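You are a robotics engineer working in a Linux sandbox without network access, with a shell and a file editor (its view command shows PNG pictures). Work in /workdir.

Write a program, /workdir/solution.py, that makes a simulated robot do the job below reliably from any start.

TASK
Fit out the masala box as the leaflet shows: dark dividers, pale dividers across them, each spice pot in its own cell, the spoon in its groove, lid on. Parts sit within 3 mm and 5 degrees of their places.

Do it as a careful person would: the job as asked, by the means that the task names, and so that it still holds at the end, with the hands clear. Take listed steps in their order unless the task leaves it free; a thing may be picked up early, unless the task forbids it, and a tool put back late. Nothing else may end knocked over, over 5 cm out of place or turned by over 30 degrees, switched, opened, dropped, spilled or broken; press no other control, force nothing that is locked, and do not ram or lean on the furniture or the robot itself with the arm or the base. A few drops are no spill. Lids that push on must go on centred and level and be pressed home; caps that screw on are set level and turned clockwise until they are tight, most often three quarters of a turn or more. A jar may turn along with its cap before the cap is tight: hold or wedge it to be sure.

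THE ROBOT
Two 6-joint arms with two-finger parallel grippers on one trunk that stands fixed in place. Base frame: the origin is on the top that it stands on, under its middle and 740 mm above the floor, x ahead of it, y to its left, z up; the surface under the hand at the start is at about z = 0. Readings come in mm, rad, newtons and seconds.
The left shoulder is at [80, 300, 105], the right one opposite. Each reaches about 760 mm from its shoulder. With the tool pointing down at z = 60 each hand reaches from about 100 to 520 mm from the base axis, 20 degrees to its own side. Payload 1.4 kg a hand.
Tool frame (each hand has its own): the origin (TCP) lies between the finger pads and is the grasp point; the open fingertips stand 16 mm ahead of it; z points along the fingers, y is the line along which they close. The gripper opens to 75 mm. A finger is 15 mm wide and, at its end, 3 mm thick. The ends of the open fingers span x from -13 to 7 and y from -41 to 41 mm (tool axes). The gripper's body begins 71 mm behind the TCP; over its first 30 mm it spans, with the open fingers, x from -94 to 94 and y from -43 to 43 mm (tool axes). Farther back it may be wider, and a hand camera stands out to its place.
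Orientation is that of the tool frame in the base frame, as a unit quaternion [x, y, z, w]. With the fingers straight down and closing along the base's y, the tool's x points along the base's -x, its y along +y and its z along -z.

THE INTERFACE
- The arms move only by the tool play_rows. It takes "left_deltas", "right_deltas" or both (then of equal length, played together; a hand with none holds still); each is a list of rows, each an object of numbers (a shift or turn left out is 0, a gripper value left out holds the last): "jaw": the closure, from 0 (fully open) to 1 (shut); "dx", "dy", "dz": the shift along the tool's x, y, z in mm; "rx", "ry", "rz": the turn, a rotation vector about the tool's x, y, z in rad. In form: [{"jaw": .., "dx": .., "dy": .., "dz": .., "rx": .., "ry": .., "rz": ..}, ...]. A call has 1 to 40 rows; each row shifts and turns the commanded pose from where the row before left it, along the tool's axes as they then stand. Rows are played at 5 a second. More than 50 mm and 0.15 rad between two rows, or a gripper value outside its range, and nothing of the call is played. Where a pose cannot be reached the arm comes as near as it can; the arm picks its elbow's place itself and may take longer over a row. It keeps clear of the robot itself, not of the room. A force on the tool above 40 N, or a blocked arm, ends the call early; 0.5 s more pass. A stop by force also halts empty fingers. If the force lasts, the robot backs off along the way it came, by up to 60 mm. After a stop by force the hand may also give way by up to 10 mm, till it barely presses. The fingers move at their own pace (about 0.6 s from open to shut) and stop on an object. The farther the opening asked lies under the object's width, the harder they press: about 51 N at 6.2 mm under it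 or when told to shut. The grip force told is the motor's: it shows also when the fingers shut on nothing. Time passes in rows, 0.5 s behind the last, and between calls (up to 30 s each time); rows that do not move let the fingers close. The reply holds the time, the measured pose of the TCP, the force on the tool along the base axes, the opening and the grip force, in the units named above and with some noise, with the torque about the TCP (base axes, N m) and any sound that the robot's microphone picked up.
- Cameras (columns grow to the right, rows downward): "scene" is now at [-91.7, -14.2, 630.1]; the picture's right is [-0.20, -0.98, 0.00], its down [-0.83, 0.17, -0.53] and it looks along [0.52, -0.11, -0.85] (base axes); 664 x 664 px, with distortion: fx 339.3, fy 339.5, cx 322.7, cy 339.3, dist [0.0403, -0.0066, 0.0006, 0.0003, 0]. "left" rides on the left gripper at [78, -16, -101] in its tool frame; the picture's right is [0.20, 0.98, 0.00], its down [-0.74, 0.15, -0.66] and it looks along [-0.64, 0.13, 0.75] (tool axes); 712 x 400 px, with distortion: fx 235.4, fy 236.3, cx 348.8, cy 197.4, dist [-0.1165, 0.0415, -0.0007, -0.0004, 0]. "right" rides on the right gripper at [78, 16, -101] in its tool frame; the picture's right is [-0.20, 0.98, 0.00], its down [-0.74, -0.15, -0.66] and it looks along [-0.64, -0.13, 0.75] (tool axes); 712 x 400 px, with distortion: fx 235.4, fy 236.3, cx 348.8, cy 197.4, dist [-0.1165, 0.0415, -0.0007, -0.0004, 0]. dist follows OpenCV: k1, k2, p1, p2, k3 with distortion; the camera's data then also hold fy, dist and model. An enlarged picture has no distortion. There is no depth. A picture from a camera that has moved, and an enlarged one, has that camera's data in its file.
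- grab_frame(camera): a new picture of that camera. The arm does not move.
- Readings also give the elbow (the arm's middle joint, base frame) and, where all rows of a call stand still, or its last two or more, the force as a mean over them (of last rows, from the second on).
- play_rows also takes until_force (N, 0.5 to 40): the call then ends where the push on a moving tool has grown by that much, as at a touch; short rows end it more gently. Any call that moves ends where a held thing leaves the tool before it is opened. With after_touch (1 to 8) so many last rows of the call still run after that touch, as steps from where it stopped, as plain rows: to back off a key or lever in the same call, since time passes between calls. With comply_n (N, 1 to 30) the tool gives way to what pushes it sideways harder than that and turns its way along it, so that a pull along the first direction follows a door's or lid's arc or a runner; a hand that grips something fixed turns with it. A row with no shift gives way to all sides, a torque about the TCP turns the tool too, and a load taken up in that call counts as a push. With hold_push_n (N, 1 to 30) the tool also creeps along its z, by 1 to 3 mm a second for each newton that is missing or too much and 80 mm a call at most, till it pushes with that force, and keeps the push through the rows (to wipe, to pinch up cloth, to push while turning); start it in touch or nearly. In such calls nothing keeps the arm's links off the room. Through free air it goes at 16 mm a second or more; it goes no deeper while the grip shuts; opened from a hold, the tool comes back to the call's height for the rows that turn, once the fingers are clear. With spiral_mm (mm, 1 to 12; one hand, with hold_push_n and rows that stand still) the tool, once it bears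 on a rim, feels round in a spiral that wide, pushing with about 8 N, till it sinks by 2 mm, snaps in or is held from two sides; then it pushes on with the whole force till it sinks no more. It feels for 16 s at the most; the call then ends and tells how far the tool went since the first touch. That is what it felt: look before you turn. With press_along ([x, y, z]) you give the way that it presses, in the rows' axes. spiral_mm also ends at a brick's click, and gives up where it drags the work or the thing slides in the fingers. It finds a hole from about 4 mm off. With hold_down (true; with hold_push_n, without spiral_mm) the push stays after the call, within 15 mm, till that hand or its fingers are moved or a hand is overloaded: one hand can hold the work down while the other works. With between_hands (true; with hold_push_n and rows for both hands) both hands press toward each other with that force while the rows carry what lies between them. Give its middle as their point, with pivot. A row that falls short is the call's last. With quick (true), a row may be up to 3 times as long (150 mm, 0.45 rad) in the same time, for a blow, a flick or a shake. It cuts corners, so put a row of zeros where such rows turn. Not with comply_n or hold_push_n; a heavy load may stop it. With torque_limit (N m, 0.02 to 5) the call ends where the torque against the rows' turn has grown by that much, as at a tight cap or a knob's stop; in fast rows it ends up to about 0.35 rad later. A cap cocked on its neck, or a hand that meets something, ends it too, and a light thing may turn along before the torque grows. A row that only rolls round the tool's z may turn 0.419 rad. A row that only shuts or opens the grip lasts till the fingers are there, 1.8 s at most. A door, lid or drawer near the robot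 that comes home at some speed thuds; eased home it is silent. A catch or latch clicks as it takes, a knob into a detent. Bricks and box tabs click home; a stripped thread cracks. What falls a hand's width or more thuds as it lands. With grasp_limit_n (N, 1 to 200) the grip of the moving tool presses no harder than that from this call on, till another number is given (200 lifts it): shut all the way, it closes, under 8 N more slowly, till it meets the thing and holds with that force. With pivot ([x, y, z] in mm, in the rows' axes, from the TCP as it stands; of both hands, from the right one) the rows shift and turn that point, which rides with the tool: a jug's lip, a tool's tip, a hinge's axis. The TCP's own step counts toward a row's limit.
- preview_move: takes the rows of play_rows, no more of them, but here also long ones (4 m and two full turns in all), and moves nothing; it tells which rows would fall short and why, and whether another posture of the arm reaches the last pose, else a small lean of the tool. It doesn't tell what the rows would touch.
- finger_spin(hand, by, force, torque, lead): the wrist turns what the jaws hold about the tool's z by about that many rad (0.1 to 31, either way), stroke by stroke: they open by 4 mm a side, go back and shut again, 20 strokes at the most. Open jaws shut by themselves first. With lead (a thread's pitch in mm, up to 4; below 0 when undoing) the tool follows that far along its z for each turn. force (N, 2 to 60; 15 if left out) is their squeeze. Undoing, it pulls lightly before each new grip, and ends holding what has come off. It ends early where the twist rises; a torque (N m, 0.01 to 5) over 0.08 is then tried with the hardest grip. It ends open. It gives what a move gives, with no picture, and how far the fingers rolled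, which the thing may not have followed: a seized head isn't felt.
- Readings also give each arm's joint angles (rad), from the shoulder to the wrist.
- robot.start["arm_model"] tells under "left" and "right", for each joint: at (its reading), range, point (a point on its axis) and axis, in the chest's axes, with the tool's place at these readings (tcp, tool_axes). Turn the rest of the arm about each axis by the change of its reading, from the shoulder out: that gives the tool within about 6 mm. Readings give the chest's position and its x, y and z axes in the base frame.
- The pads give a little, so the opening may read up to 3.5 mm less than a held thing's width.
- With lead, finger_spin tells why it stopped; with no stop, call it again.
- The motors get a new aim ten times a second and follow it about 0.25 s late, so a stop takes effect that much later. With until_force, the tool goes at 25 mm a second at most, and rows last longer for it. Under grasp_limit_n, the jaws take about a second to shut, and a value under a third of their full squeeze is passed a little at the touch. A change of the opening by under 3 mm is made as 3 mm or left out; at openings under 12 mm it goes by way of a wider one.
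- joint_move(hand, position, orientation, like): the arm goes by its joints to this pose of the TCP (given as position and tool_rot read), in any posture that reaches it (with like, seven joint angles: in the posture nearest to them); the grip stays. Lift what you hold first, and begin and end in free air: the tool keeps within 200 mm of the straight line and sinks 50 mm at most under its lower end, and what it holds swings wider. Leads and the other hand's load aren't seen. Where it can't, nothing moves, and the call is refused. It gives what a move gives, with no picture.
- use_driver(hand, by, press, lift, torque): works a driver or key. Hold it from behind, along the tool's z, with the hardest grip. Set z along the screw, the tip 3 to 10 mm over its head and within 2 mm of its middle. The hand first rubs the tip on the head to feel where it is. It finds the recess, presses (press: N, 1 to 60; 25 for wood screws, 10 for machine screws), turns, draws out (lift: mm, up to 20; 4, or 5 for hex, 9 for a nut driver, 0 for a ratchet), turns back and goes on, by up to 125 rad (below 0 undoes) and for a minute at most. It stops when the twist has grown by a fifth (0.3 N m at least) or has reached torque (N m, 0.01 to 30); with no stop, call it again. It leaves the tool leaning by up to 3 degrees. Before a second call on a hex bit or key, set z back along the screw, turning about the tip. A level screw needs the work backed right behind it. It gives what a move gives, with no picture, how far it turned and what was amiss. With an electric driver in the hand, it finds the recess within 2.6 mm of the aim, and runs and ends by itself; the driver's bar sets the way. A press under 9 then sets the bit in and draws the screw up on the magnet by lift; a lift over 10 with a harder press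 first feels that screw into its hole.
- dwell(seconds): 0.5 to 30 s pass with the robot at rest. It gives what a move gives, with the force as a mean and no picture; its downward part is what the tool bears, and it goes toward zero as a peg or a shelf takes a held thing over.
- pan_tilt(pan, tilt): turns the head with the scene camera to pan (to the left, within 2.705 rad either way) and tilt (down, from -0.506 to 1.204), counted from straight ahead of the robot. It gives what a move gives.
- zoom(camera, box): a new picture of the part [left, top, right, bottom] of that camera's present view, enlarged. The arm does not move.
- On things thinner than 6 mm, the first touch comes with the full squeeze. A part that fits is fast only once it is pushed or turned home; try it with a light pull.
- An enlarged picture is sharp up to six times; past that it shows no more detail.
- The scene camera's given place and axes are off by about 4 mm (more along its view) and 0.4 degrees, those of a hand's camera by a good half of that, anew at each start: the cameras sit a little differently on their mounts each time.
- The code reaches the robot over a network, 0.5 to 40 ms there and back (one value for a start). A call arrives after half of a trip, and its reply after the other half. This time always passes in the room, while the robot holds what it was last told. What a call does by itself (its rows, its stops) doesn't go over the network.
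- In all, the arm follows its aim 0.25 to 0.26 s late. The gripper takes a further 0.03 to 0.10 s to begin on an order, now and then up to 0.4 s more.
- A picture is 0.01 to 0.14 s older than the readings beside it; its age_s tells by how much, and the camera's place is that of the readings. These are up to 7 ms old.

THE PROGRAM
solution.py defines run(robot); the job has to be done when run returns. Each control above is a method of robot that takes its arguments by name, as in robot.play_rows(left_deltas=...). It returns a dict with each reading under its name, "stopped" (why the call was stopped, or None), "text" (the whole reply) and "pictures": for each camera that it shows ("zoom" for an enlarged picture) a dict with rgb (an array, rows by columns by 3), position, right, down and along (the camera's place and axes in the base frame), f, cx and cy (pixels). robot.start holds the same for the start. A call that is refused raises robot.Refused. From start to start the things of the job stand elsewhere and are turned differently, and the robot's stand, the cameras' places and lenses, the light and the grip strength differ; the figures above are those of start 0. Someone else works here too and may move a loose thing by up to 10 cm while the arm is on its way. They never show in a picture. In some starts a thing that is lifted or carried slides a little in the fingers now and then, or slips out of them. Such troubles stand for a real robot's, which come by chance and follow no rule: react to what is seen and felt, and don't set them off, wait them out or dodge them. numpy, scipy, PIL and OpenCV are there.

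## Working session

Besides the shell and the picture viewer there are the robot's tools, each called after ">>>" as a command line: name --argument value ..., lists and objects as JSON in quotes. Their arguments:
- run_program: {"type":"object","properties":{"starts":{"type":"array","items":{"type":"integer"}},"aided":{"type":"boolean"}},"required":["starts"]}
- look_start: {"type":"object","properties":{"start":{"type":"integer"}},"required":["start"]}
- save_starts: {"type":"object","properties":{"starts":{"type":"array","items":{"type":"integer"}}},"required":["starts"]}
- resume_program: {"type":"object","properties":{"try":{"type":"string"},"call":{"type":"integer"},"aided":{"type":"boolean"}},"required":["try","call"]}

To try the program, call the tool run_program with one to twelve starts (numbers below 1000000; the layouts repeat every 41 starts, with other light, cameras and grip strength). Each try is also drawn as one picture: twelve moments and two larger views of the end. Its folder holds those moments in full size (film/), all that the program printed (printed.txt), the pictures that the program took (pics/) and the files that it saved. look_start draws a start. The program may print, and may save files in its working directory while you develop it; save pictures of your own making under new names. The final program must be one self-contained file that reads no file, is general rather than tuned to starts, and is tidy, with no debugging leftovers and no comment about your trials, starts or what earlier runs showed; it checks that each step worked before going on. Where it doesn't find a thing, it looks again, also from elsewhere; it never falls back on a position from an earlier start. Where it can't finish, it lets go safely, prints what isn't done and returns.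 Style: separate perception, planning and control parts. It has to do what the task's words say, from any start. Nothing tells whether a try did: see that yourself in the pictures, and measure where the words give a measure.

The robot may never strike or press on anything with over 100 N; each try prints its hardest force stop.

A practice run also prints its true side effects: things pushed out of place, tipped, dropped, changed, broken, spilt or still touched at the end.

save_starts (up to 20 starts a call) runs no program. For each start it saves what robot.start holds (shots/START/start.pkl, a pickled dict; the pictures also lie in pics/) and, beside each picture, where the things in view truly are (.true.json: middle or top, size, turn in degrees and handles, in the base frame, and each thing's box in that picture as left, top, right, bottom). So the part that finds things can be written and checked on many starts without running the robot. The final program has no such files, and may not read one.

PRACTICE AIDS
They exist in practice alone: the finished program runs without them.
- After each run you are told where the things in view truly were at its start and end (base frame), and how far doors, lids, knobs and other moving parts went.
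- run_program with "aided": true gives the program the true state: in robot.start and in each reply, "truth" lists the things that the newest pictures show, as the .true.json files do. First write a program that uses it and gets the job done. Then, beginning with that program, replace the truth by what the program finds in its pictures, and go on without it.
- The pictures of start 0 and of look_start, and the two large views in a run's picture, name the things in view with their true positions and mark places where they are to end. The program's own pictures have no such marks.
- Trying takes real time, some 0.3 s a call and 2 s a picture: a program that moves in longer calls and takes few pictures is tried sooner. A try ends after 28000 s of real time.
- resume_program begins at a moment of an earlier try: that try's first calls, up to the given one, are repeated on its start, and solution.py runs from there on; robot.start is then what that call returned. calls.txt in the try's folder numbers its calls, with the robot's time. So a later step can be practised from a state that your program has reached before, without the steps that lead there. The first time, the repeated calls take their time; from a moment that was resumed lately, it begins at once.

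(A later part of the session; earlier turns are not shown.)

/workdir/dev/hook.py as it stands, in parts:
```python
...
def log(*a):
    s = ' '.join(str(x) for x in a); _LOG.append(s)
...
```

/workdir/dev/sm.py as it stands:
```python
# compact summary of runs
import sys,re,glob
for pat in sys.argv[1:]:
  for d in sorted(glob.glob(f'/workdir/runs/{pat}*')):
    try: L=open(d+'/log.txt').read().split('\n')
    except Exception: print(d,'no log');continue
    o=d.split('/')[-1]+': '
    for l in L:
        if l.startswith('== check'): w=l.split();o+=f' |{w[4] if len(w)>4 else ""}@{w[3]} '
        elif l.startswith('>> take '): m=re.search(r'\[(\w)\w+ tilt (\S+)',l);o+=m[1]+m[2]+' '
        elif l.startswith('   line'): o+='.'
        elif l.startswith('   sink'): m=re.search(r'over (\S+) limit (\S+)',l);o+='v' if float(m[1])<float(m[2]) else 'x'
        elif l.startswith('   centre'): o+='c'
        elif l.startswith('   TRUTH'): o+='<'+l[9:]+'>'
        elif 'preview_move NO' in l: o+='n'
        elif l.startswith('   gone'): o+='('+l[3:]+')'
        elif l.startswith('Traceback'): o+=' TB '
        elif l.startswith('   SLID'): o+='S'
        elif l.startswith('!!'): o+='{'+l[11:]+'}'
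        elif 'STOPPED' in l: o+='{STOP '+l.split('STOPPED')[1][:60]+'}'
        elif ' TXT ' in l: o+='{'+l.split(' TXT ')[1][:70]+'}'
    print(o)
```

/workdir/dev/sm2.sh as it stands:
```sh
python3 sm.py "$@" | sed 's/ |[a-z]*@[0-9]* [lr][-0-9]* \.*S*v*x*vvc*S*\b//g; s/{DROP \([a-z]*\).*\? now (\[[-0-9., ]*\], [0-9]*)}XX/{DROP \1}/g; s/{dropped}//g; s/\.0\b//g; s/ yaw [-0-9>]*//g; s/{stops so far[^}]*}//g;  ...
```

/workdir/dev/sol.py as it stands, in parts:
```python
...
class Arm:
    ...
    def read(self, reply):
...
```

>>> run_program --starts '[55,118,119,120,121,83,84,85,86,87,88,89]' --aided true

```text
start 55: the program ran to its end; ended at 638 s after 675 calls; force stops 0; side effects: none; picture: runs/027_start55/film.png
truly, at the start (base frame, mm): wooden masala box middle [420.0, -82.0, 17.0], turned -84.0 degrees; dark divider middle [346.0, 192.0, 19.0], turned -13.0 degrees; pale divider middle [333.0, 137.0, 19.0], turned -13.0 degrees; dark divider middle [340.0, 164.0, 19.0], turned -13.0 degrees; pale divider middle [327.0, 110.0, 19.0], turned -13.0 degrees; yellow turmeric pot middle [133.0, -493.0, 21.0], turned 168.0 degrees; red chilli pot middle [248.0, 46.0, 21.0], turned -178.0 degrees; green cardamom pot middle [262.0, -256.0, 21.0], turned -79.0 degrees; black mustard pot middle [499.0, 174.0, 21.0], turned -67.0 degrees; white salt pot middle [418.0, 283.0, 21.0], turned -174.0 degrees; brown cumin pot middle [500.0, -257.0, 21.0], turned 41.0 degrees; orange mace pot middle [119.0, -67.0, 21.0], turned 1.0 degrees; pink rose petal pot middle [310.0, 351.0, 21.0], turned -23.0 degrees; beige sesame pot middle [124.0, 176.0, 21.0], turned 169.0 degrees; little wooden spice spoon middle [244.0, -131.0, 16.0],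 turned -116.0 degrees; glazed masala box lid middle [497.0, -482.0, 28.0], turned -111.0 degrees
truly, at the end (base frame, mm): wooden masala box middle [418.0, -81.0, 17.0], turned -84.0 degrees; dark divider middle [462.0, -76.0, 19.0], turned -84.0 degrees; pale divider middle [431.0, -51.0, 19.0], turned 6.0 degrees; dark divider middle [404.0, -82.0, 19.0], turned -84.0 degrees; pale divider middle [436.0, -109.0, 19.0], turned 6.0 degrees; yellow turmeric pot middle [486.0, -16.0, 27.0], turned -51.0 degrees; red chilli pot middle [492.0, -74.0, 27.0], turned -172.0 degrees; green cardamom pot middle [497.0, -131.0, 27.0], turned 16.0 degrees; black mustard pot middle [428.0, -21.0, 27.0], turned -77.0 degrees; white salt pot middle [433.0, -79.0, 27.0], turned 147.0 degrees; brown cumin pot middle [439.0, -137.0, 27.0], turned 91.0 degrees; orange mace pot middle [370.0, -28.0, 27.0], turned -54.0 degrees; pink rose petal pot middle [375.0, -85.0, 27.0], turned -78.0 degrees; beige sesame pot middle [382.0, -143.0, 27.0], turned 99.0 degrees; little wooden spice spoon middle [328.0, -90.0, 24.0], turned -85.0 degrees; glazed masala box lid middle [418.0, -80.0, 52.0], turned -84.0 degrees
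The masala box is fitted out.
calls 675 real 1129s

start 118: the program ran to its end; ended at 623 s after 653 calls; force stops 0; side effects: none; picture: runs/027_start118/film.png
truly, at the start (base frame, mm): wooden masala box middle [428.0, 51.0, 17.0], turned -91.0 degrees; dark divider middle [377.0, 318.0, 19.0], turned 8.0 degrees; pale divider middle [384.0, 263.0, 19.0], turned 8.0 degrees; dark divider middle [380.0, 290.0, 19.0], turned 8.0 degrees; pale divider middle [388.0, 235.0, 19.0], turned 8.0 degrees; yellow turmeric pot middle [210.0, -294.0, 21.0], turned -17.0 degrees; red chilli pot middle [602.0, 371.0, 21.0], turned 174.0 degrees; green cardamom pot middle [248.0, -64.0, 21.0], turned 155.0 degrees; black mustard pot middle [143.0, 94.0, 21.0], turned 154.0 degrees; white salt pot middle [478.0, 493.0, 21.0], turned 16.0 degrees; brown cumin pot middle [335.0, -114.0, 21.0], turned -82.0 degrees; orange mace pot middle [91.0, 7.0, 21.0], turned 99.0 degrees; pink rose petal pot middle [279.0, 393.0, 21.0], turned 13.0 degrees; beige sesame pot middle [377.0, 415.0, 21.0], turned -96.0 degrees; little wooden spice spoon middle [237.0, 94.0, 16.0], turned -97.0 degrees; glazed masala box lid middle [419.0, -288.0, 28.0], turned 0.0 degrees
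truly, at the end (base frame, mm): wooden masala box middle [429.0, 51.0, 17.0], turned -91.0 degrees; dark divider middle [474.0, 51.0, 19.0], turned -91.0 degrees; pale divider middle [444.0, 22.0, 19.0], turned -1.0 degrees; dark divider middle [416.0, 52.0, 19.0], turned -91.0 degrees; pale divider middle [445.0, 80.0, 19.0], turned -1.0 degrees; yellow turmeric pot middle [503.0, 109.0, 27.0], turned 58.0 degrees; red chilli pot middle [503.0, 50.0, 27.0], turned 98.0 degrees; green cardamom pot middle [502.0, -9.0, 27.0], turned 169.0 degrees; black mustard pot middle [447.0, 110.0, 27.0], turned 176.0 degrees; white salt pot middle [445.0, 52.0, 27.0], turned -60.0 degrees; brown cumin pot middle [444.0, -7.0, 27.0], turned -68.0 degrees; orange mace pot middle [388.0, 110.0, 27.0], turned 143.0 degrees; pink rose petal pot middle [386.0, 52.0, 27.0], turned -153.0 degrees; beige sesame pot middle [387.0, -6.0, 27.0], turned -171.0 degrees; little wooden spice spoon middle [338.0, 54.0, 24.0], turned -91.0 degrees; glazed masala box lid middle [429.0, 50.0, 52.0], turned 89.0 degrees
The masala box is fitted out.
calls 653 real 1103s

start 119: the program ran to its end; ended at 710 s after 765 calls; force stops 0; side effects: none; picture: runs/027_start119/film.png
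truly, at the start (base frame, mm): wooden masala box middle [441.0, 44.0, 17.0], turned -1.0 degrees; dark divider middle [408.0, 297.0, 19.0], turned 24.0 degrees; pale divider middle [430.0, 246.0, 19.0], turned 24.0 degrees; dark divider middle [419.0, 271.0, 19.0], turned 24.0 degrees; pale divider middle [441.0, 220.0, 19.0], turned 24.0 degrees; yellow turmeric pot middle [145.0, -35.0, 21.0], turned -103.0 degrees; red chilli pot middle [229.0, 232.0, 21.0], turned -101.0 degrees; green cardamom pot middle [217.0, -114.0, 21.0], turned -6.0 degrees; black mustard pot middle [296.0, -35.0, 21.0], turned 5.0 degrees; white salt pot middle [392.0, 386.0, 21.0], turned -172.0 degrees; brown cumin pot middle [182.0, -218.0, 21.0], turned -160.0 degrees; orange mace pot middle [161.0, 420.0, 21.0], turned -101.0 degrees; pink rose petal pot middle [607.0, 359.0, 21.0], turned -155.0 degrees; beige sesame pot middle [461.0, 518.0, 21.0], turned 78.0 degrees; little wooden spice spoon middle [282.0, 125.0, 16.0], turned -80.0 degrees; glazed masala box lid middle [399.0, -236.0, 28.0], turned -2.0 degrees
truly, at the end (base frame, mm): wooden masala box middle [433.0, 46.0, 17.0], turned 3.0 degrees; dark divider middle [431.0, 91.0, 19.0], turned 3.0 degrees; pale divider middle [462.0, 64.0, 19.0], turned -87.0 degrees; dark divider middle [434.0, 33.0, 19.0], turned 3.0 degrees; pale divider middle [404.0, 61.0, 19.0], turned -87.0 degrees; yellow turmeric pot middle [370.0, 118.0, 27.0], turned -116.0 degrees; red chilli pot middle [429.0, 121.0, 27.0], turned -143.0 degrees; green cardamom pot middle [487.0, 124.0, 27.0], turned 42.0 degrees; black mustard pot middle [374.0, 61.0, 27.0], turned -37.0 degrees; white salt pot middle [432.0, 63.0, 27.0], turned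 130.0 degrees; brown cumin pot middle [490.0, 67.0, 27.0], turned -127.0 degrees; orange mace pot middle [376.0, 3.0, 27.0], turned -158.0 degrees; pink rose petal pot middle [434.0, 5.0, 27.0], turned 163.0 degrees; beige sesame pot middle [492.0, 8.0, 27.0], turned 6.0 degrees; little wooden spice spoon middle [436.0, -44.0, 24.0], turned 3.0 degrees; glazed masala box lid middle [434.0, 47.0, 52.0], turned 3.0 degrees
The masala box is fitted out.
calls 765 real 1290s

start 120: the program ran to its end; ended at 586 s after 642 calls; force stops 0; side effects: none; picture: runs/027_start120/film.png
truly, at the start (base frame, mm): wooden masala box middle [389.0, 44.0, 17.0], turned -88.0 degrees; dark divider middle [421.0, 265.0, 19.0], turned -8.0 degrees; pale divider middle [414.0, 209.0, 19.0], turned -8.0 degrees; dark divider middle [417.0, 237.0, 19.0], turned -8.0 degrees; pale divider middle [410.0, 181.0, 19.0], turned -8.0 degrees; yellow turmeric pot middle [137.0, -205.0, 21.0], turned -28.0 degrees; red chilli pot middle [243.0, 262.0, 21.0], turned 86.0 degrees; green cardamom pot middle [224.0, -156.0, 21.0], turned -165.0 degrees; black mustard pot middle [157.0, 220.0, 21.0], turned -75.0 degrees; white salt pot middle [395.0, 349.0, 21.0], turned -47.0 degrees; brown cumin pot middle [135.0, -52.0, 21.0], turned 4.0 degrees; pink rose petal pot middle [329.0, 486.0, 21.0], turned -113.0 degrees; beige sesame pot middle [496.0, 340.0, 21.0], turned 145.0 degrees; little wooden spice spoon middle [239.0, 54.0, 16.0], turned -87.0 degrees; glazed masala box lid middle [406.0, -193.0, 28.0], turned 2.0 degrees; divider rest middle [416.0, 223.0, 8.0], turned -98.0 degrees
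truly, at the end (base frame, mm): wooden masala box middle [389.0, 44.0, 17.0], turned -88.0 degrees; dark divider middle [433.0, 45.0, 19.0], turned -88.0 degrees; pale divider middle [405.0, 15.0, 19.0], turned 2.0 degrees; dark divider middle [375.0, 43.0, 19.0], turned -88.0 degrees; pale divider middle [404.0, 73.0, 19.0], turned 2.0 degrees; yellow turmeric pot middle [460.0, 105.0, 27.0], turned 79.0 degrees; red chilli pot middle [462.0, 46.0, 27.0], turned -1.0 degrees; green cardamom pot middle [465.0, -12.0, 27.0], turned -118.0 degrees; black mustard pot middle [403.0, 102.0, 27.0], turned -89.0 degrees; white salt pot middle [404.0, 44.0, 27.0], turned -90.0 degrees; brown cumin pot middle [406.0, -13.0, 27.0], turned 36.0 degrees; orange mace pot middle [345.0, 102.0, 27.0], turned 157.0 degrees; pink rose petal pot middle [347.0, 43.0, 27.0], turned 173.0 degrees; beige sesame pot middle [348.0, -16.0, 27.0], turned 102.0 degrees; little wooden spice spoon middle [298.0, 43.0, 24.0], turned -88.0 degrees; glazed masala box lid middle [388.0, 44.0, 52.0], turned 91.0 degrees
The masala box is fitted out.
calls 642 real 1068s

start 121: the program ran to its end; ended at 625 s after 652 calls; force stops 0; side effects: none; picture: runs/027_start121/film.png
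truly, at the start (base frame, mm): wooden masala box middle [373.0, -26.0, 17.0], turned -93.0 degrees; dark divider middle [417.0, 210.0, 19.0], turned 26.0 degrees; pale divider middle [441.0, 159.0, 19.0], turned 26.0 degrees; dark divider middle [429.0, 185.0, 19.0], turned 26.0 degrees; pale divider middle [453.0, 134.0, 19.0], turned 26.0 degrees; yellow turmeric pot middle [168.0, -200.0, 21.0], turned 177.0 degrees; red chilli pot middle [280.0, 129.0, 21.0], turned 19.0 degrees; black mustard pot middle [360.0, 357.0, 21.0], turned 77.0 degrees; white salt pot middle [270.0, 239.0, 21.0], turned 151.0 degrees; brown cumin pot middle [373.0, -196.0, 21.0], turned 26.0 degrees; orange mace pot middle [153.0, -5.0, 21.0], turned 6.0 degrees; pink rose petal pot middle [275.0, 339.0, 21.0], turned 89.0 degrees; beige sesame pot middle [599.0, 280.0, 21.0], turned 33.0 degrees; little wooden spice spoon middle [218.0, -64.0, 16.0], turned -94.0 degrees; glazed masala box lid middle [385.0, -414.0, 28.0], turned -120.0 degrees; divider rest middle [435.0, 172.0, 8.0], turned -64.0 degrees
truly, at the end (base frame, mm): wooden masala box middle [373.0, -23.0, 17.0], turned -93.0 degrees; dark divider middle [418.0, -25.0, 19.0], turned -93.0 degrees; pale divider middle [388.0, -53.0, 19.0], turned -3.0 degrees; dark divider middle [361.0, -22.0, 19.0], turned -93.0 degrees; pale divider middle [391.0, 5.0, 19.0], turned -3.0 degrees; yellow turmeric pot middle [451.0, 32.0, 27.0], turned -157.0 degrees; red chilli pot middle [447.0, -28.0, 27.0], turned 15.0 degrees; green cardamom pot middle [444.0, -85.0, 27.0], turned -82.0 degrees; black mustard pot middle [391.0, 34.0, 27.0], turned 28.0 degrees; white salt pot middle [390.0, -23.0, 27.0], turned 103.0 degrees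; brown cumin pot middle [386.0, -82.0, 27.0], turned 52.0 degrees; orange mace pot middle [336.0, 37.0, 27.0], turned 62.0 degrees; pink rose petal pot middle [331.0, -20.0, 27.0], turned 27.0 degrees; beige sesame pot middle [329.0, -78.0, 27.0], turned -14.0 degrees; little wooden spice spoon middle [284.0, -18.0, 24.0], turned -94.0 degrees; glazed masala box lid middle [373.0, -22.0, 52.0], turned -93.0 degrees
The masala box is fitted out.
calls 652 real 1112s

start 83: the program ran to its end; ended at 586 s after 591 calls; force stops 0; side effects: none; picture: runs/027_start83/film.png
truly, at the start (base frame, mm): wooden masala box middle [327.0, -53.0, 17.0], turned -89.0 degrees; dark divider middle [414.0, 191.0, 19.0], turned -13.0 degrees; pale divider middle [401.0, 136.0, 19.0], turned -13.0 degrees; dark divider middle [407.0, 164.0, 19.0], turned -13.0 degrees; pale divider middle [395.0, 109.0, 19.0], turned -13.0 degrees; yellow turmeric pot middle [100.0, -148.0, 21.0], turned -101.0 degrees; red chilli pot middle [469.0, 402.0, 21.0], turned -67.0 degrees; green cardamom pot middle [221.0, -394.0, 21.0], turned -97.0 degrees; black mustard pot middle [142.0, 70.0, 21.0], turned -172.0 degrees; white salt pot middle [306.0, 318.0, 21.0], turned 24.0 degrees; brown cumin pot middle [218.0, -488.0, 21.0], turned 103.0 degrees; orange mace pot middle [229.0, 464.0, 21.0], turned -94.0 degrees; pink rose petal pot middle [199.0, 154.0, 21.0], turned 26.0 degrees; beige sesame pot middle [548.0, 279.0, 21.0], turned 4.0 degrees; little wooden spice spoon middle [166.0, -69.0, 16.0], turned -83.0 degrees; glazed masala box lid middle [390.0, -327.0, 28.0], turned 4.0 degrees
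truly, at the end (base frame, mm): wooden masala box middle [327.0, -51.0, 17.0], turned -89.0 degrees; dark divider middle [373.0, -51.0, 19.0], turned -89.0 degrees; pale divider middle [343.0, -23.0, 19.0], turned 1.0 degrees; dark divider middle [315.0, -52.0, 19.0], turned -89.0 degrees; pale divider middle [344.0, -80.0, 19.0], turned 1.0 degrees; yellow turmeric pot middle [401.0, 8.0, 27.0], turned -39.0 degrees; red chilli pot middle [402.0, -51.0, 27.0], turned -140.0 degrees; green cardamom pot middle [403.0, -107.0, 27.0], turned -110.0 degrees; black mustard pot middle [343.0, 7.0, 27.0], turned 129.0 degrees; white salt pot middle [343.0, -50.0, 27.0], turned -20.0 degrees; brown cumin pot middle [343.0, -109.0, 27.0], turned -166.0 degrees; orange mace pot middle [285.0, 6.0, 27.0], turned 71.0 degrees; pink rose petal pot middle [285.0, -52.0, 27.0], turned -3.0 degrees; beige sesame pot middle [286.0, -110.0, 27.0], turned -40.0 degrees; little wooden spice spoon middle [237.0, -53.0, 24.0], turned -89.0 degrees; glazed masala box lid middle [328.0, -51.0, 52.0], turned 91.0 degrees
The masala box is fitted out.
calls 591 real 1030s

start 84: the program ran to its end; ended at 628 s after 633 calls; force stops 0; side effects: none; picture: runs/027_start84/film.png
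truly, at the start (base frame, mm): wooden masala box middle [387.0, 135.0, 17.0], turned -85.0 degrees; dark divider middle [348.0, 388.0, 19.0], turned 19.0 degrees; pale divider middle [366.0, 335.0, 19.0], turned 19.0 degrees; dark divider middle [357.0, 361.0, 19.0], turned 19.0 degrees; pale divider middle [375.0, 308.0, 19.0], turned 19.0 degrees; yellow turmeric pot middle [170.0, 293.0, 21.0], turned -31.0 degrees; red chilli pot middle [151.0, 491.0, 21.0], turned -130.0 degrees; green cardamom pot middle [183.0, -150.0, 21.0], turned -56.0 degrees; white salt pot middle [280.0, 585.0, 21.0], turned 166.0 degrees; brown cumin pot middle [213.0, 16.0, 21.0], turned 64.0 degrees; orange mace pot middle [97.0, 101.0, 21.0], turned 75.0 degrees; pink rose petal pot middle [583.0, 502.0, 21.0], turned -134.0 degrees; beige sesame pot middle [303.0, 484.0, 21.0], turned -87.0 degrees; little wooden spice spoon middle [199.0, 189.0, 16.0], turned -127.0 degrees; glazed masala box lid middle [473.0, -235.0, 28.0], turned -81.0 degrees; divider rest middle [361.0, 348.0, 8.0], turned -71.0 degrees
truly, at the end (base frame, mm): wooden masala box middle [372.0, 282.0, 17.0], turned -77.0 degrees; dark divider middle [416.0, 292.0, 19.0], turned -77.0 degrees; pale divider middle [394.0, 258.0, 19.0], turned 13.0 degrees; dark divider middle [359.0, 279.0, 19.0], turned -77.0 degrees; pale divider middle [381.0, 313.0, 19.0], turned 13.0 degrees; yellow turmeric pot middle [433.0, 356.0, 27.0], turned 161.0 degrees; red chilli pot middle [445.0, 298.0, 27.0], turned 110.0 degrees; green cardamom pot middle [459.0, 245.0, 27.0], turned -23.0 degrees; black mustard pot middle [374.0, 341.0, 27.0], turned -31.0 degrees; white salt pot middle [388.0, 286.0, 27.0], turned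 29.0 degrees; brown cumin pot middle [402.0, 232.0, 27.0], turned 94.0 degrees; orange mace pot middle [319.0, 329.0, 27.0], turned 133.0 degrees; pink rose petal pot middle [333.0, 272.0, 27.0], turned -91.0 degrees; beige sesame pot middle [343.0, 213.0, 27.0], turned 121.0 degrees; little wooden spice spoon middle [283.0, 261.0, 24.0], turned -77.0 degrees; glazed masala box lid middle [373.0, 281.0, 52.0], turned -77.0 degrees
The masala box is fitted out.
calls 633 real 1077s

start 85: the program ran to its end; ended at 607 s after 618 calls; force stops 0; side effects: none; picture: runs/027_start85/film.png
truly, at the start (base frame, mm): wooden masala box middle [413.0, -97.0, 17.0], turned -98.0 degrees; dark divider middle [425.0, 131.0, 19.0], turned -2.0 degrees; pale divider middle [423.0, 75.0, 19.0], turned -2.0 degrees; dark divider middle [424.0, 103.0, 19.0], turned -2.0 degrees; pale divider middle [422.0, 47.0, 19.0], turned -2.0 degrees; yellow turmeric pot middle [470.0, -281.0, 21.0], turned -48.0 degrees; red chilli pot middle [281.0, 312.0, 21.0], turned 152.0 degrees; green cardamom pot middle [168.0, -536.0, 21.0], turned 52.0 degrees; black mustard pot middle [139.0, 197.0, 21.0], turned 134.0 degrees; white salt pot middle [489.0, 309.0, 21.0], turned 30.0 degrees; brown cumin pot middle [214.0, -350.0, 21.0], turned 68.0 degrees; orange mace pot middle [200.0, 11.0, 21.0], turned -56.0 degrees; pink rose petal pot middle [257.0, 178.0, 21.0], turned -66.0 degrees; beige sesame pot middle [412.0, 220.0, 21.0], turned 169.0 degrees; little wooden spice spoon middle [182.0, -141.0, 16.0], turned -101.0 degrees; glazed masala box lid middle [413.0, -486.0, 28.0], turned -105.0 degrees
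truly, at the end (base frame, mm): wooden masala box middle [414.0, -98.0, 17.0], turned -98.0 degrees; dark divider middle [401.0, -96.0, 19.0], turned -98.0 degrees; pale divider middle [434.0, -71.0, 19.0], turned -8.0 degrees; dark divider middle [458.0, -104.0, 19.0], turned 82.0 degrees; pale divider middle [426.0, -129.0, 19.0], turned -8.0 degrees; yellow turmeric pot middle [495.0, -50.0, 27.0], turned -25.0 degrees; red chilli pot middle [487.0, -107.0, 27.0], turned 39.0 degrees; green cardamom pot middle [479.0, -165.0, 27.0], turned 164.0 degrees; black mustard pot middle [439.0, -42.0, 27.0], turned 21.0 degrees; white salt pot middle [431.0, -99.0, 27.0], turned -22.0 degrees; brown cumin pot middle [421.0, -157.0, 27.0], turned 166.0 degrees; orange mace pot middle [382.0, -35.0, 27.0], turned -109.0 degrees; pink rose petal pot middle [373.0, -92.0, 27.0], turned -88.0 degrees; beige sesame pot middle [365.0, -149.0, 27.0], turned 131.0 degrees; little wooden spice spoon middle [324.0, -85.0, 24.0], turned -98.0 degrees; glazed masala box lid middle [414.0, -97.0, 52.0], turned -98.0 degrees
The masala box is fitted out.
calls 618 real 1017s

start 86: the program ran to its end; ended at 641 s after 602 calls; force stops 0; side effects: none; picture: runs/027_start86/film.png
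truly, at the start (base frame, mm): wooden masala box middle [401.0, -223.0, 17.0], turned -160.0 degrees; dark divider middle [399.0, 71.0, 19.0], turned 14.0 degrees; pale divider middle [413.0, 16.0, 19.0], turned 14.0 degrees; dark divider middle [406.0, 44.0, 19.0], turned 14.0 degrees; pale divider middle [420.0, -11.0, 19.0], turned 14.0 degrees; yellow turmeric pot middle [166.0, -436.0, 21.0], turned 91.0 degrees; red chilli pot middle [218.0, 158.0, 21.0], turned 100.0 degrees; green cardamom pot middle [258.0, -458.0, 21.0], turned 169.0 degrees; black mustard pot middle [149.0, -70.0, 21.0], turned 97.0 degrees; white salt pot middle [443.0, 307.0, 21.0], turned -35.0 degrees; brown cumin pot middle [183.0, -320.0, 21.0], turned 93.0 degrees; orange mace pot middle [160.0, 70.0, 21.0], turned 147.0 degrees; pink rose petal pot middle [307.0, 207.0, 21.0], turned -136.0 degrees; beige sesame pot middle [496.0, 151.0, 21.0], turned -10.0 degrees; little wooden spice spoon middle [213.0, -146.0, 16.0], turned -98.0 degrees; glazed masala box lid middle [491.0, -528.0, 28.0], turned -101.0 degrees
truly, at the end (base frame, mm): wooden masala box middle [402.0, -225.0, 17.0], turned -161.0 degrees; dark divider middle [418.0, -268.0, 19.0], turned 19.0 degrees; pale divider middle [380.0, -250.0, 19.0], turned -71.0 degrees; dark divider middle [399.0, -214.0, 19.0], turned 19.0 degrees; pale divider middle [435.0, -231.0, 19.0], turned -71.0 degrees; yellow turmeric pot middle [482.0, -275.0, 27.0], turned 96.0 degrees; red chilli pot middle [427.0, -296.0, 27.0], turned 29.0 degrees; green cardamom pot middle [371.0, -315.0, 27.0], turned -142.0 degrees; black mustard pot middle [464.0, -224.0, 27.0], turned 146.0 degrees; white salt pot middle [408.0, -240.0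, 27.0], turned -151.0 degrees; brown cumin pot middle [352.0, -262.0, 27.0], turned -142.0 degrees; orange mace pot middle [444.0, -169.0, 27.0], turned -89.0 degrees; pink rose petal pot middle [388.0, -186.0, 27.0], turned 123.0 degrees; beige sesame pot middle [333.0, -206.0, 27.0], turned -21.0 degrees; little wooden spice spoon middle [372.0, -141.0, 24.0], turned -161.0 degrees; glazed masala box lid middle [403.0, -226.0, 52.0], turned 20.0 degrees
The masala box is fitted out.
calls 602 real 1121s

start 87: the program ran to its end; ended at 569 s after 570 calls; force stops 0; side effects: none; picture: runs/027_start87/film.png
truly, at the start (base frame, mm): wooden masala box middle [374.0, -259.0, 17.0], turned -85.0 degrees; dark divider middle [400.0, 76.0, 19.0], turned 3.0 degrees; pale divider middle [402.0, 21.0, 19.0], turned 3.0 degrees; dark divider middle [401.0, 49.0, 19.0], turned 3.0 degrees; pale divider middle [404.0, -7.0, 19.0], turned 3.0 degrees; yellow turmeric pot middle [174.0, -274.0, 21.0], turned -5.0 degrees; red chilli pot middle [171.0, 83.0, 21.0], turned -108.0 degrees; green cardamom pot middle [114.0, -137.0, 21.0], turned -173.0 degrees; black mustard pot middle [444.0, -82.0, 21.0], turned -158.0 degrees; white salt pot middle [278.0, 311.0, 21.0], turned -78.0 degrees; brown cumin pot middle [189.0, -364.0, 21.0], turned 92.0 degrees; orange mace pot middle [173.0, -21.0, 21.0], turned -180.0 degrees; pink rose petal pot middle [341.0, 161.0, 21.0], turned 85.0 degrees; beige sesame pot middle [429.0, 147.0, 21.0], turned 140.0 degrees; little wooden spice spoon middle [199.0, -121.0, 16.0], turned -112.0 degrees; glazed masala box lid middle [400.0, -511.0, 28.0], turned 79.0 degrees
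truly, at the end (base frame, mm): wooden masala box middle [375.0, -259.0, 17.0], turned -85.0 degrees; dark divider middle [420.0, -255.0, 19.0], turned 95.0 degrees; pale divider middle [394.0, -286.0, 19.0], turned 5.0 degrees; dark divider middle [362.0, -260.0, 19.0], turned 95.0 degrees; pale divider middle [389.0, -229.0, 19.0], turned 5.0 degrees; yellow turmeric pot middle [443.0, -194.0, 27.0], turned 105.0 degrees; red chilli pot middle [449.0, -252.0, 27.0], turned 91.0 degrees; green cardamom pot middle [455.0, -309.0, 27.0], turned 87.0 degrees; black mustard pot middle [387.0, -200.0, 27.0], turned 101.0 degrees; white salt pot middle [391.0, -258.0, 27.0], turned -164.0 degrees; brown cumin pot middle [396.0, -314.0, 27.0], turned 128.0 degrees; orange mace pot middle [328.0, -205.0, 27.0], turned 125.0 degrees; pink rose petal pot middle [334.0, -262.0, 27.0], turned 76.0 degrees; beige sesame pot middle [338.0, -320.0, 27.0], turned 129.0 degrees; little wooden spice spoon middle [285.0, -268.0, 24.0], turned -85.0 degrees; glazed masala box lid middle [375.0, -260.0, 52.0], turned 95.0 degrees
The masala box is fitted out.
calls 570 real 998s

start 88: the program ran to its end; ended at 559 s after 588 calls; force stops 0; side effects: none; picture: runs/027_start88/film.png
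truly, at the start (base frame, mm): wooden masala box middle [409.0, 160.0, 17.0], turned -89.0 degrees; dark divider middle [403.0, 397.0, 19.0], turned 18.0 degrees; pale divider middle [420.0, 343.0, 19.0], turned 18.0 degrees; dark divider middle [411.0, 370.0, 19.0], turned 18.0 degrees; pale divider middle [428.0, 317.0, 19.0], turned 18.0 degrees; yellow turmeric pot middle [134.0, -95.0, 21.0], turned 165.0 degrees; red chilli pot middle [161.0, 231.0, 21.0], turned -172.0 degrees; green cardamom pot middle [141.0, 73.0, 21.0], turned 179.0 degrees; black mustard pot middle [494.0, 631.0, 21.0], turned 99.0 degrees; white salt pot middle [172.0, 570.0, 21.0], turned 166.0 degrees; brown cumin pot middle [258.0, -5.0, 21.0], turned -158.0 degrees; orange mace pot middle [87.0, 458.0, 21.0], turned -16.0 degrees; pink rose petal pot middle [273.0, 392.0, 21.0], turned -106.0 degrees; beige sesame pot middle [583.0, 457.0, 21.0], turned -15.0 degrees; little wooden spice spoon middle [235.0, 211.0, 16.0], turned -73.0 degrees; glazed masala box lid middle [420.0, -100.0, 28.0], turned 0.0 degrees
truly, at the end (base frame, mm): wooden masala box middle [409.0, 160.0, 17.0], turned -89.0 degrees; dark divider middle [454.0, 162.0, 19.0], turned -88.0 degrees; pale divider middle [426.0, 132.0, 19.0], turned 2.0 degrees; dark divider middle [396.0, 160.0, 19.0], turned -89.0 degrees; pale divider middle [425.0, 190.0, 19.0], turned 2.0 degrees; yellow turmeric pot middle [481.0, 221.0, 27.0], turned -133.0 degrees; red chilli pot middle [485.0, 161.0, 27.0], turned -96.0 degrees; green cardamom pot middle [483.0, 105.0, 27.0], turned -164.0 degrees; black mustard pot middle [423.0, 219.0, 27.0], turned 56.0 degrees; white salt pot middle [427.0, 161.0, 27.0], turned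 -29.0 degrees; brown cumin pot middle [428.0, 104.0, 27.0], turned 128.0 degrees; orange mace pot middle [366.0, 217.0, 27.0], turned -149.0 degrees; pink rose petal pot middle [368.0, 161.0, 27.0], turned 90.0 degrees; beige sesame pot middle [369.0, 101.0, 27.0], turned 16.0 degrees; little wooden spice spoon middle [319.0, 159.0, 24.0], turned -88.0 degrees; glazed masala box lid middle [410.0, 161.0, 52.0], turned 91.0 degrees
The masala box is fitted out.
calls 588 real 992s

start 89: the program ran to its end; ended at 616 s after 658 calls; force stops 0; side effects: none; picture: runs/027_start89/film.png
truly, at the start (base frame, mm): wooden masala box middle [391.0, -54.0, 17.0], turned -93.0 degrees; dark divider middle [406.0, 182.0, 19.0], turned 12.0 degrees; pale divider middle [417.0, 127.0, 19.0], turned 12.0 degrees; dark divider middle [412.0, 154.0, 19.0], turned 12.0 degrees; pale divider middle [423.0, 100.0, 19.0], turned 12.0 degrees; yellow turmeric pot middle [139.0, -96.0, 21.0], turned 138.0 degrees; red chilli pot middle [513.0, 258.0, 21.0], turned 74.0 degrees; green cardamom pot middle [151.0, -205.0, 21.0], turned 161.0 degrees; black mustard pot middle [237.0, 117.0, 21.0], turned -115.0 degrees; white salt pot middle [337.0, 408.0, 21.0], turned 107.0 degrees; brown cumin pot middle [196.0, -301.0, 21.0], turned 67.0 degrees; orange mace pot middle [129.0, 35.0, 21.0], turned 81.0 degrees; pink rose petal pot middle [329.0, 260.0, 21.0], turned -14.0 degrees; beige sesame pot middle [422.0, 283.0, 21.0], turned 136.0 degrees; little wooden spice spoon middle [231.0, -85.0, 16.0], turned -102.0 degrees; glazed masala box lid middle [420.0, -308.0, 28.0], turned -6.0 degrees
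truly, at the end (base frame, mm): wooden masala box middle [390.0, -53.0, 17.0], turned -93.0 degrees; dark divider middle [435.0, -56.0, 19.0], turned -93.0 degrees; pale divider middle [404.0, -82.0, 19.0], turned -3.0 degrees; dark divider middle [377.0, -52.0, 19.0], turned -93.0 degrees; pale divider middle [408.0, -25.0, 19.0], turned -3.0 degrees; yellow turmeric pot middle [468.0, 1.0, 27.0], turned -180.0 degrees; red chilli pot middle [466.0, -57.0, 27.0], turned 0.0 degrees; green cardamom pot middle [462.0, -113.0, 27.0], turned 69.0 degrees; black mustard pot middle [410.0, 3.0, 27.0], turned -104.0 degrees; white salt pot middle [406.0, -53.0, 27.0], turned 44.0 degrees; brown cumin pot middle [403.0, -111.0, 27.0], turned 155.0 degrees; orange mace pot middle [353.0, 8.0, 27.0], turned 3.0 degrees; pink rose petal pot middle [349.0, -50.0, 27.0], turned -47.0 degrees; beige sesame pot middle [345.0, -108.0, 27.0], turned 88.0 degrees; little wooden spice spoon middle [300.0, -48.0, 24.0], turned -94.0 degrees; glazed masala box lid middle [390.0, -52.0, 52.0], turned 87.0 degrees
The masala box is fitted out.
calls 658 real 1108s
```

```bash
cd /workdir/dev; python3 chk.py 027; for s in 84 119 55; do sh sm2.sh 027_start$s | cut -c1-1300; done; grep -n "TRUTH wooden" ../runs/027_start*/log.txt | cut -c1-200
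```

```text
027_start118 n=15 pots rms 1.0 worst yellow 1.6 black 1.6 spoon 1.5 | spoon 1.5 yaw 0 z 0
027_start119 n=15 pots rms 1.6 worst orange 2.4 black 2.1 brown 2.0 | spoon 1.8 yaw 0 z 0
027_start120 n=15 pots rms 1.0 worst spoon 2.2 orange 1.5 beige 1.2 | spoon 2.2 yaw 1 z 0
027_start121 n=15 pots rms 1.2 worst orange 1.9 yellow 1.4 spoon 1.4 | spoon 1.4 yaw 1 z 0
027_start55 n=15 pots rms 0.8 worst pink 1.3 pale1 1.3 dark1 1.1 | spoon 0.5 yaw 1 z 0
027_start83 n=15 pots rms 1.0 worst red 1.6 pale0 1.4 dark0 1.3 | spoon 0.6 yaw 0 z 0
027_start84 n=15 pots rms 2.2 worst green 3.4 beige 3.2 brown 3.2 | spoon 1.0 yaw 0 z 0
027_start85 n=15 pots rms 1.2 worst white 1.7 orange 1.5 black 1.3 | spoon 0.6 yaw 0 z 0
027_start86 n=15 pots rms 2.1 worst black 3.4 brown 3.0 orange 2.7 | spoon 1.7 yaw 1 z 0
027_start87 n=15 pots rms 1.0 worst green 1.8 brown 1.4 black 1.1 | spoon 1.1 yaw 0 z 0
027_start88 n=15 pots rms 1.8 worst brown 2.6 white 2.1 red 2.0 | spoon 0.8 yaw 1 z 0
027_start89 n=15 pots rms 1.5 worst green 2.1 red 2.1 orange 2.1 | spoon 0.5 yaw 1 z 0
027_start84:  |red@221 l16 <red chilli pot [151, 491, 21] -> [125, 543, 21] tilt 0>{the red pot is not where it was}<red chilli pot [125, 543, 21] -> [120, 554, 21] tilt 0>l16 ...vvc |lid@546 r30 <wooden masala box [388, 135, 17] -> [372, 282, 17] tilt 0><yellow turmeric pot [459, 200, 27] -> [433, 356, 27] tilt 0><red chilli pot [463, 141, 27] -> [445, 298, 27] tilt 0><green cardamom pot [468, 85, 27] -> [459, 245, 27] tilt 0><black mustard pot [399, 193, 27] -> [374, 341, 27] tilt 0><white salt pot [405, 137, 27] -> [388, 286, 27] tilt 0><brown cumin pot [410, 80, 27] -> [402, 232, 28] tilt 3><orange mace pot [342, 189, 27] -> [319, 329, 27] tilt 0><pink rose petal pot [348, 131, 27] -> [333, 272, 27] tilt 0><beige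 sesame pot [353, 75, 27] -> [346, 217, 27] tilt 0><little wooden spice spoon [298, 127, 24] -> [283, 261, 24] tilt 0>S{the box is not where it was}(gone divider rack){the right arm cannot get there}l8 .....vv
027_start119: 
027_start55:  |lid@643 r16 S....xvv
../runs/027_start84/log.txt:1249:   TRUTH wooden masala box [388.0, 135.0, 17.0] -> [372.0, 282.0, 17.0] yaw -85.0->-77.0 tilt 0
```

```bash
cd /workdir/dev; L=../runs/027_start84/log.txt; sed -n 1222,1300p $L | grep -v "TRUTH [^w]" | cut -c1-250; ls ../runs/027_start84/film
```

```text
#552 t=0.0 preview_move ok
#553 t=533.2 play_rows r n=9 jaw=[0.0]  p=[372.6  47.5 150.7] F=[ 9.1 11.2  6.3] op=75.0 g=0.1
#554 t=0.0 grab_frame ['right']
   fit404 BOX+17 sc=0.60 n=1500 moved=[ 1.6  2.1  1.4  0.2 -0.  -0.3] at=[391.3 134.7   1.4 -84.9   0.2]
#555 t=0.0 preview_move ok
#556 t=0.0 preview_move ok
#557 t=537.9 play_rows r n=18 jaw=[0.0]  p=[308.6  94.5 152. ] F=[ 8.8 10.7  5.5] op=75.0 g=0.0
#558 t=0.0 grab_frame ['right']
   fit405 BOX+17 sc=0.65 n=1500 moved=[-0.9 -1.6  0.2  0.2 -0.1 -0.2] at=[387.3 136.8   0.2 -84.8   0.2]
#559 t=0.0 preview_move ok
#560 t=0.0 preview_move ok
>> take lid [right tilt 30 cost 5.1]
#561 t=0.0 preview_move ok
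#562 t=543.0 play_rows r n=19 jaw=[0.33]  p=[ 469.4 -240.7  105.2] F=[-6.2  0.6 -3.5] op=50.0 g=0.0
#563 t=0.0 grab_frame ['right']
   fit406 LID sc=0.68 n=809 moved=[ 0.2  1.9 -2.   0.8  0.2  0.2] at=[ 473.2 -235.5   -2.    99.     0.8]
#564 t=544.4 play_rows r n=3 jaw=[]  p=[ 471.2 -240.3   88.7] F=[1.8 0.7 1.8] op=50.0 g=0.1
#565 t=0.0 grab_frame ['right']
   fit407 LID sc=0.66 n=806 moved=[-0.2  1.3 -1.   0.3  0.2  0. ] at=[ 475.  -235.7   -1.    98.9    0.4]
>> grasp lid [right tilt 30 cost 5.1] 
#566 t=546.1 play_rows r n=5 jaw=[]  p=[ 470.3 -239.2   56.3] F=[ 0.4 -0.3  1.6] op=50.0 g=0.2
#567 t=547.2 play_rows r n=1 jaw=[1.0]  p=[ 469.7 -239.4   54.9] F=[-3.  -0.1  0.2] op=20.8 g=59.7
#568 t=0.0 grab_frame ['right']
   fit408 LID sc=0.63 n=744 moved=[ 0.1  1.1 -0.8  0.3  0.2 -0. ] at=[ 475.2 -235.3   -0.8   98.9    0.4]
#569 t=549.0 play_rows r n=5 jaw=[]  p=[ 465.6 -239.5   89.4] F=[ 0.  -0.9 -4.6] op=20.8 g=60.2
>> set_down lid [right tilt 30 cost 5.1]
#570 t=0.0 preview_move ok
   TRUTH wooden masala box [388.0, 135.0, 17.0] -> [372.0, 282.0, 17.0] yaw -85.0->-77.0 tilt 0
   TRUTH white salt pot [405.0, 137.0, 27.0] -> [388.0, 286.0, 27.0] yaw 21.0->29.0 tilt 0
#571 t=553.6 play_rows r n=19 jaw=[]  p=[386.8 112.  120.2] F=[ -9.  -15.6  -7.7] op=20.4 g=60.4
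   HELD lid moved [ 3.5 -4.3  5.1] tilt 4 z 82.0
>> insert lid [right tilt 30 cost 5.1]
#572 t=0.0 grab_frame ['right']
   fit409 LID sc=0.36 n=742 moved=[ 0.8  0.3  1.8 -0.1 -0.4 -0.2] at=[390.3 114.   62.6  94.1   3.8] err(rel box)=[-18.  150.5   8.1] tilt 4
   fit410 LID sc=0.60 n=757 moved=[ 0.  -1.  -6.7  0.  -0.2 -0.3] at=[391.4 112.7  54.1  93.9   4. ] err(rel box)=[-16.9 149.3  -0.4] tilt 4
   SLID [-0.8 -1.2 -8.5  0.1  0.2 -0.2]
   fit411 BOX+14 sc=0.14 n=1264 moved=[ 0.1  0.2  0.6  0.  -0.   0. ] at=[390.  136.2   0.6 -84.5   0. ]
   fit412 BOX+14 sc=0.14 n=1357 moved=[ 5.3  5.3 -4.6  0.3 -0.5  3. ] at=[395.6 131.6  -4.6 -81.5   0.6]
   fit413 BOX+14 sc=0.16 n=1197 moved=[-20.3  -4.    5.7  -0.1   0.5   1.1] at=[383.9 156.2   5.7 -83.5   0.6]
!! TROUBLE the box is not where it was
>> back_off 
>> take_stock 
>> park 
#573 t=0.0 preview_move ok
#574 t=560.9 play_rows r n=24 jaw=[]  p=[ 293.8 -385.   139.4] F=[-6.   1.8 -7.5] op=20.4 g=59.8
   HELD lid moved [0.1 3.7 3.7] tilt 4 z 104.0
#575 t=0.0 grab_frame ['scene']
#576 t=0.0 zoom ['scene', [172, 238, 282, 349]]
   fit414 RACK sc=0.16 n=495 moved=[-0.6 -0.  -0.1 -0.   0.  -0.2] at=[358.3 356.7  -0.1  18.2   0. ]
   fit415 RACK sc=0.21 n=493 moved=[ 8.4  3.6  1.3  0.2 -0.  -5. ] at=[365.7 362.9   1.3  13.4   0.2]
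   fit416 RACK sc=0.38 n=493 moved=[11.1 16.8 -0.2 -0.5 -0.2 -5. ] at=[364.1 376.3  -0.2  13.4   0.5]
   gone divider rack
#577 t=0.0 zoom ['scene', [220, 311, 331, 422]]
   fit417 SPOON_REST sc=0.56 n=161 moved=[-0.5 -0.4 -0.6  0.  -0.  -0.5] at=[ 199.6  189.7   -0.6 -127.5    0. ]
   fit418 SPOON_REST sc=0.69 n=161 moved=[-2.2  0.7 -6.3  0.7 -1.5 -0.9] at=[ 201.5  190.4   -6.3 -127.8    1.7]
#578 t=0.0 zoom ['scene', [249, 233, 383, 367]]
   fit419 BOX+14 sc=0.10 n=1500 moved=[-4.3  9.2 -0.  -0.  -0.  -0.4] at=[398.6 141.4  -0.  -84.9   0. ]
   fit420 BOX+14 sc=0.15 n=1500 moved=[0.  3.8 0.2 0.  0.  7.4] at=[389.5 140.2   0.2  12.8   0. ]
   fit421 BOX+14 sc=0.09 n=1500 moved=[-9.1 -3.   0.1 -0.   0.  -4.6] at=[393.6 127.5   0.1  90.8   0. ]
   fit422 BOX+14 sc=0.11 n=1500 moved=[-0.8 -5.4  0.1  0.   0.   6.7] at=[ 390.1  141.8    0.1 -167.9    0. ]
#579 t=0.0 zoom ['scene', [85, 396, 351, 663]]
   fit423 BOX+14 sc=0.09 n=1500 moved=[-4.9 16.2 -0.1  0.  -0.   0.4] at=[-183.8  111.9   -0.1  -89.6    0. ]
   fit424 BOX+14 sc=0.12 n=1500 moved=[30.3  2.1 -0.4 -0.  -0.   0.3] at=[-169.7  109.1   -0.4    0.3    0. ]
   fit425 BOX+14 sc=0.09 n=1500 moved=[  4.9 -13.2   0.2   0.   -0.    0.4] at=[-186.8  111.9    0.2   90.4    0. ]
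   fit426 BOX+14 sc=0.11 n=1500 moved=[-30.3 -15.   -0.1   0.    0.    0.3] at=[-169.7  122.    -0.1 -179.7    0. ]
#580 t=0.0 zoom ['scene', [87, 396, 353, 663]]
   fit427 BOX+14 sc=0.09 n=1500 moved=[-3.7  1.5  0.   0.   0.   0.2] at=[-167.7  126.5    0.     0.2    0. ]
   fit428 BOX+14 sc=0.09 n=1500 moved=[-19.   22.8   0.2  -0.   -0.    0.3] at=[-186.8  106.     0.2   90.3    0. ]
   fit429 BOX+14 sc=0.07 n=1500 moved=[ 3.9 -4.8  0.4 -0.   0.   0.2] at=[-167.9  129.8    0.4 -179.8    0. ]
   fit430 BOX+14 sc=0.11 n=1500 moved=[ 12.9 -21.6   0.3   0.   -0.    0.3] at=[-185.6  112.1    0.3  -89.7    0. ]
00_0s.png
01_24s.png
02_56s.png
03_84s.png
04_121s.png
05_153s.png
06_217s.png
07_268s.png
08_375s.png
09_468s.png
10_572s.png
11_628s.png
```

```bash
cd /workdir/dev; cat > w5.py <<'E'
import re,glob,sys,numpy as np,collections
np.set_printoptions(precision=1,suppress=True,linewidth=200)
D=collections.defaultdict(list);Lf=collections.defaultdict(list)
for r in sum([glob.glob(f'/workdir/runs/{a}_*') for a in sys.argv[1:]],[]):
    cur=None;lines=open(r+'/log.txt').read().split('\n');z=None;tk=None
    for l in lines:
        m=re.match(r'>> set_down (.*?) \[',l)
        if m: cur=m[1].split()[-1]
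        m=re.match(r'>> grasp (.*?) \[',l)
        if m: tk=m[1].split()[-1];z=None
        m=re.match(r'#\d+ .*play_rows . n=\d+ jaw=\[(.*?)\].*p=\[(.*?)\]',l)
        if m and tk:
            p=np.array(m[2].split(),float)
            if m[1]=='1.0': z=p[2]
            elif z is not None: Lf[tk].append(p[2]-z);tk=None
        m=re.match(r'   line \[(.*?)\]',l)
        if m and cur: D[cur].append(np.array(m[1].split(),float));cur=None
for k,v in D.items():
    v=np.array(v);print(k,len(v),'z pct',np.percentile(v[:,2],[0,5,50,95,100]),'lean',np.percentile(np.hypot(v[:,3],v[:,4]),[50,95,100]),'xy',np.percentile(np.hypot(v[:,0],v[:,1]),[50,95,100]),'lift',np.percentile(Lf[k],[0,5,50,100]))
E
python3 w5.py 022 027
```

```text
divider 96 z pct [44.1 46.  49.5 52.1 54. ] lean [0.6 1.  1.7] xy [3.2 6.6 7.6] lift [37.7 40.  42.5 51.1]
pot 218 z pct [50.5 54.2 58.5 61.2 63.8] lean [0.5 1.4 2.2] xy [ 2.8  6.  10.5] lift [37.2 38.3 43.4 52.4]
spoon 25 z pct [39.6 43.1 47.9 51.1 51.6] lean [0.5 1.4 1.6] xy [2.9 5.1 6.3] lift [41.3 41.6 44.5 50.3]
lid 24 z pct [31.1 33.1 37.  39.9 41.1] lean [1.8 2.7 3.6] xy [ 4.6  9.4 10.5] lift [34.5 35.2 36.7 43.3]
```

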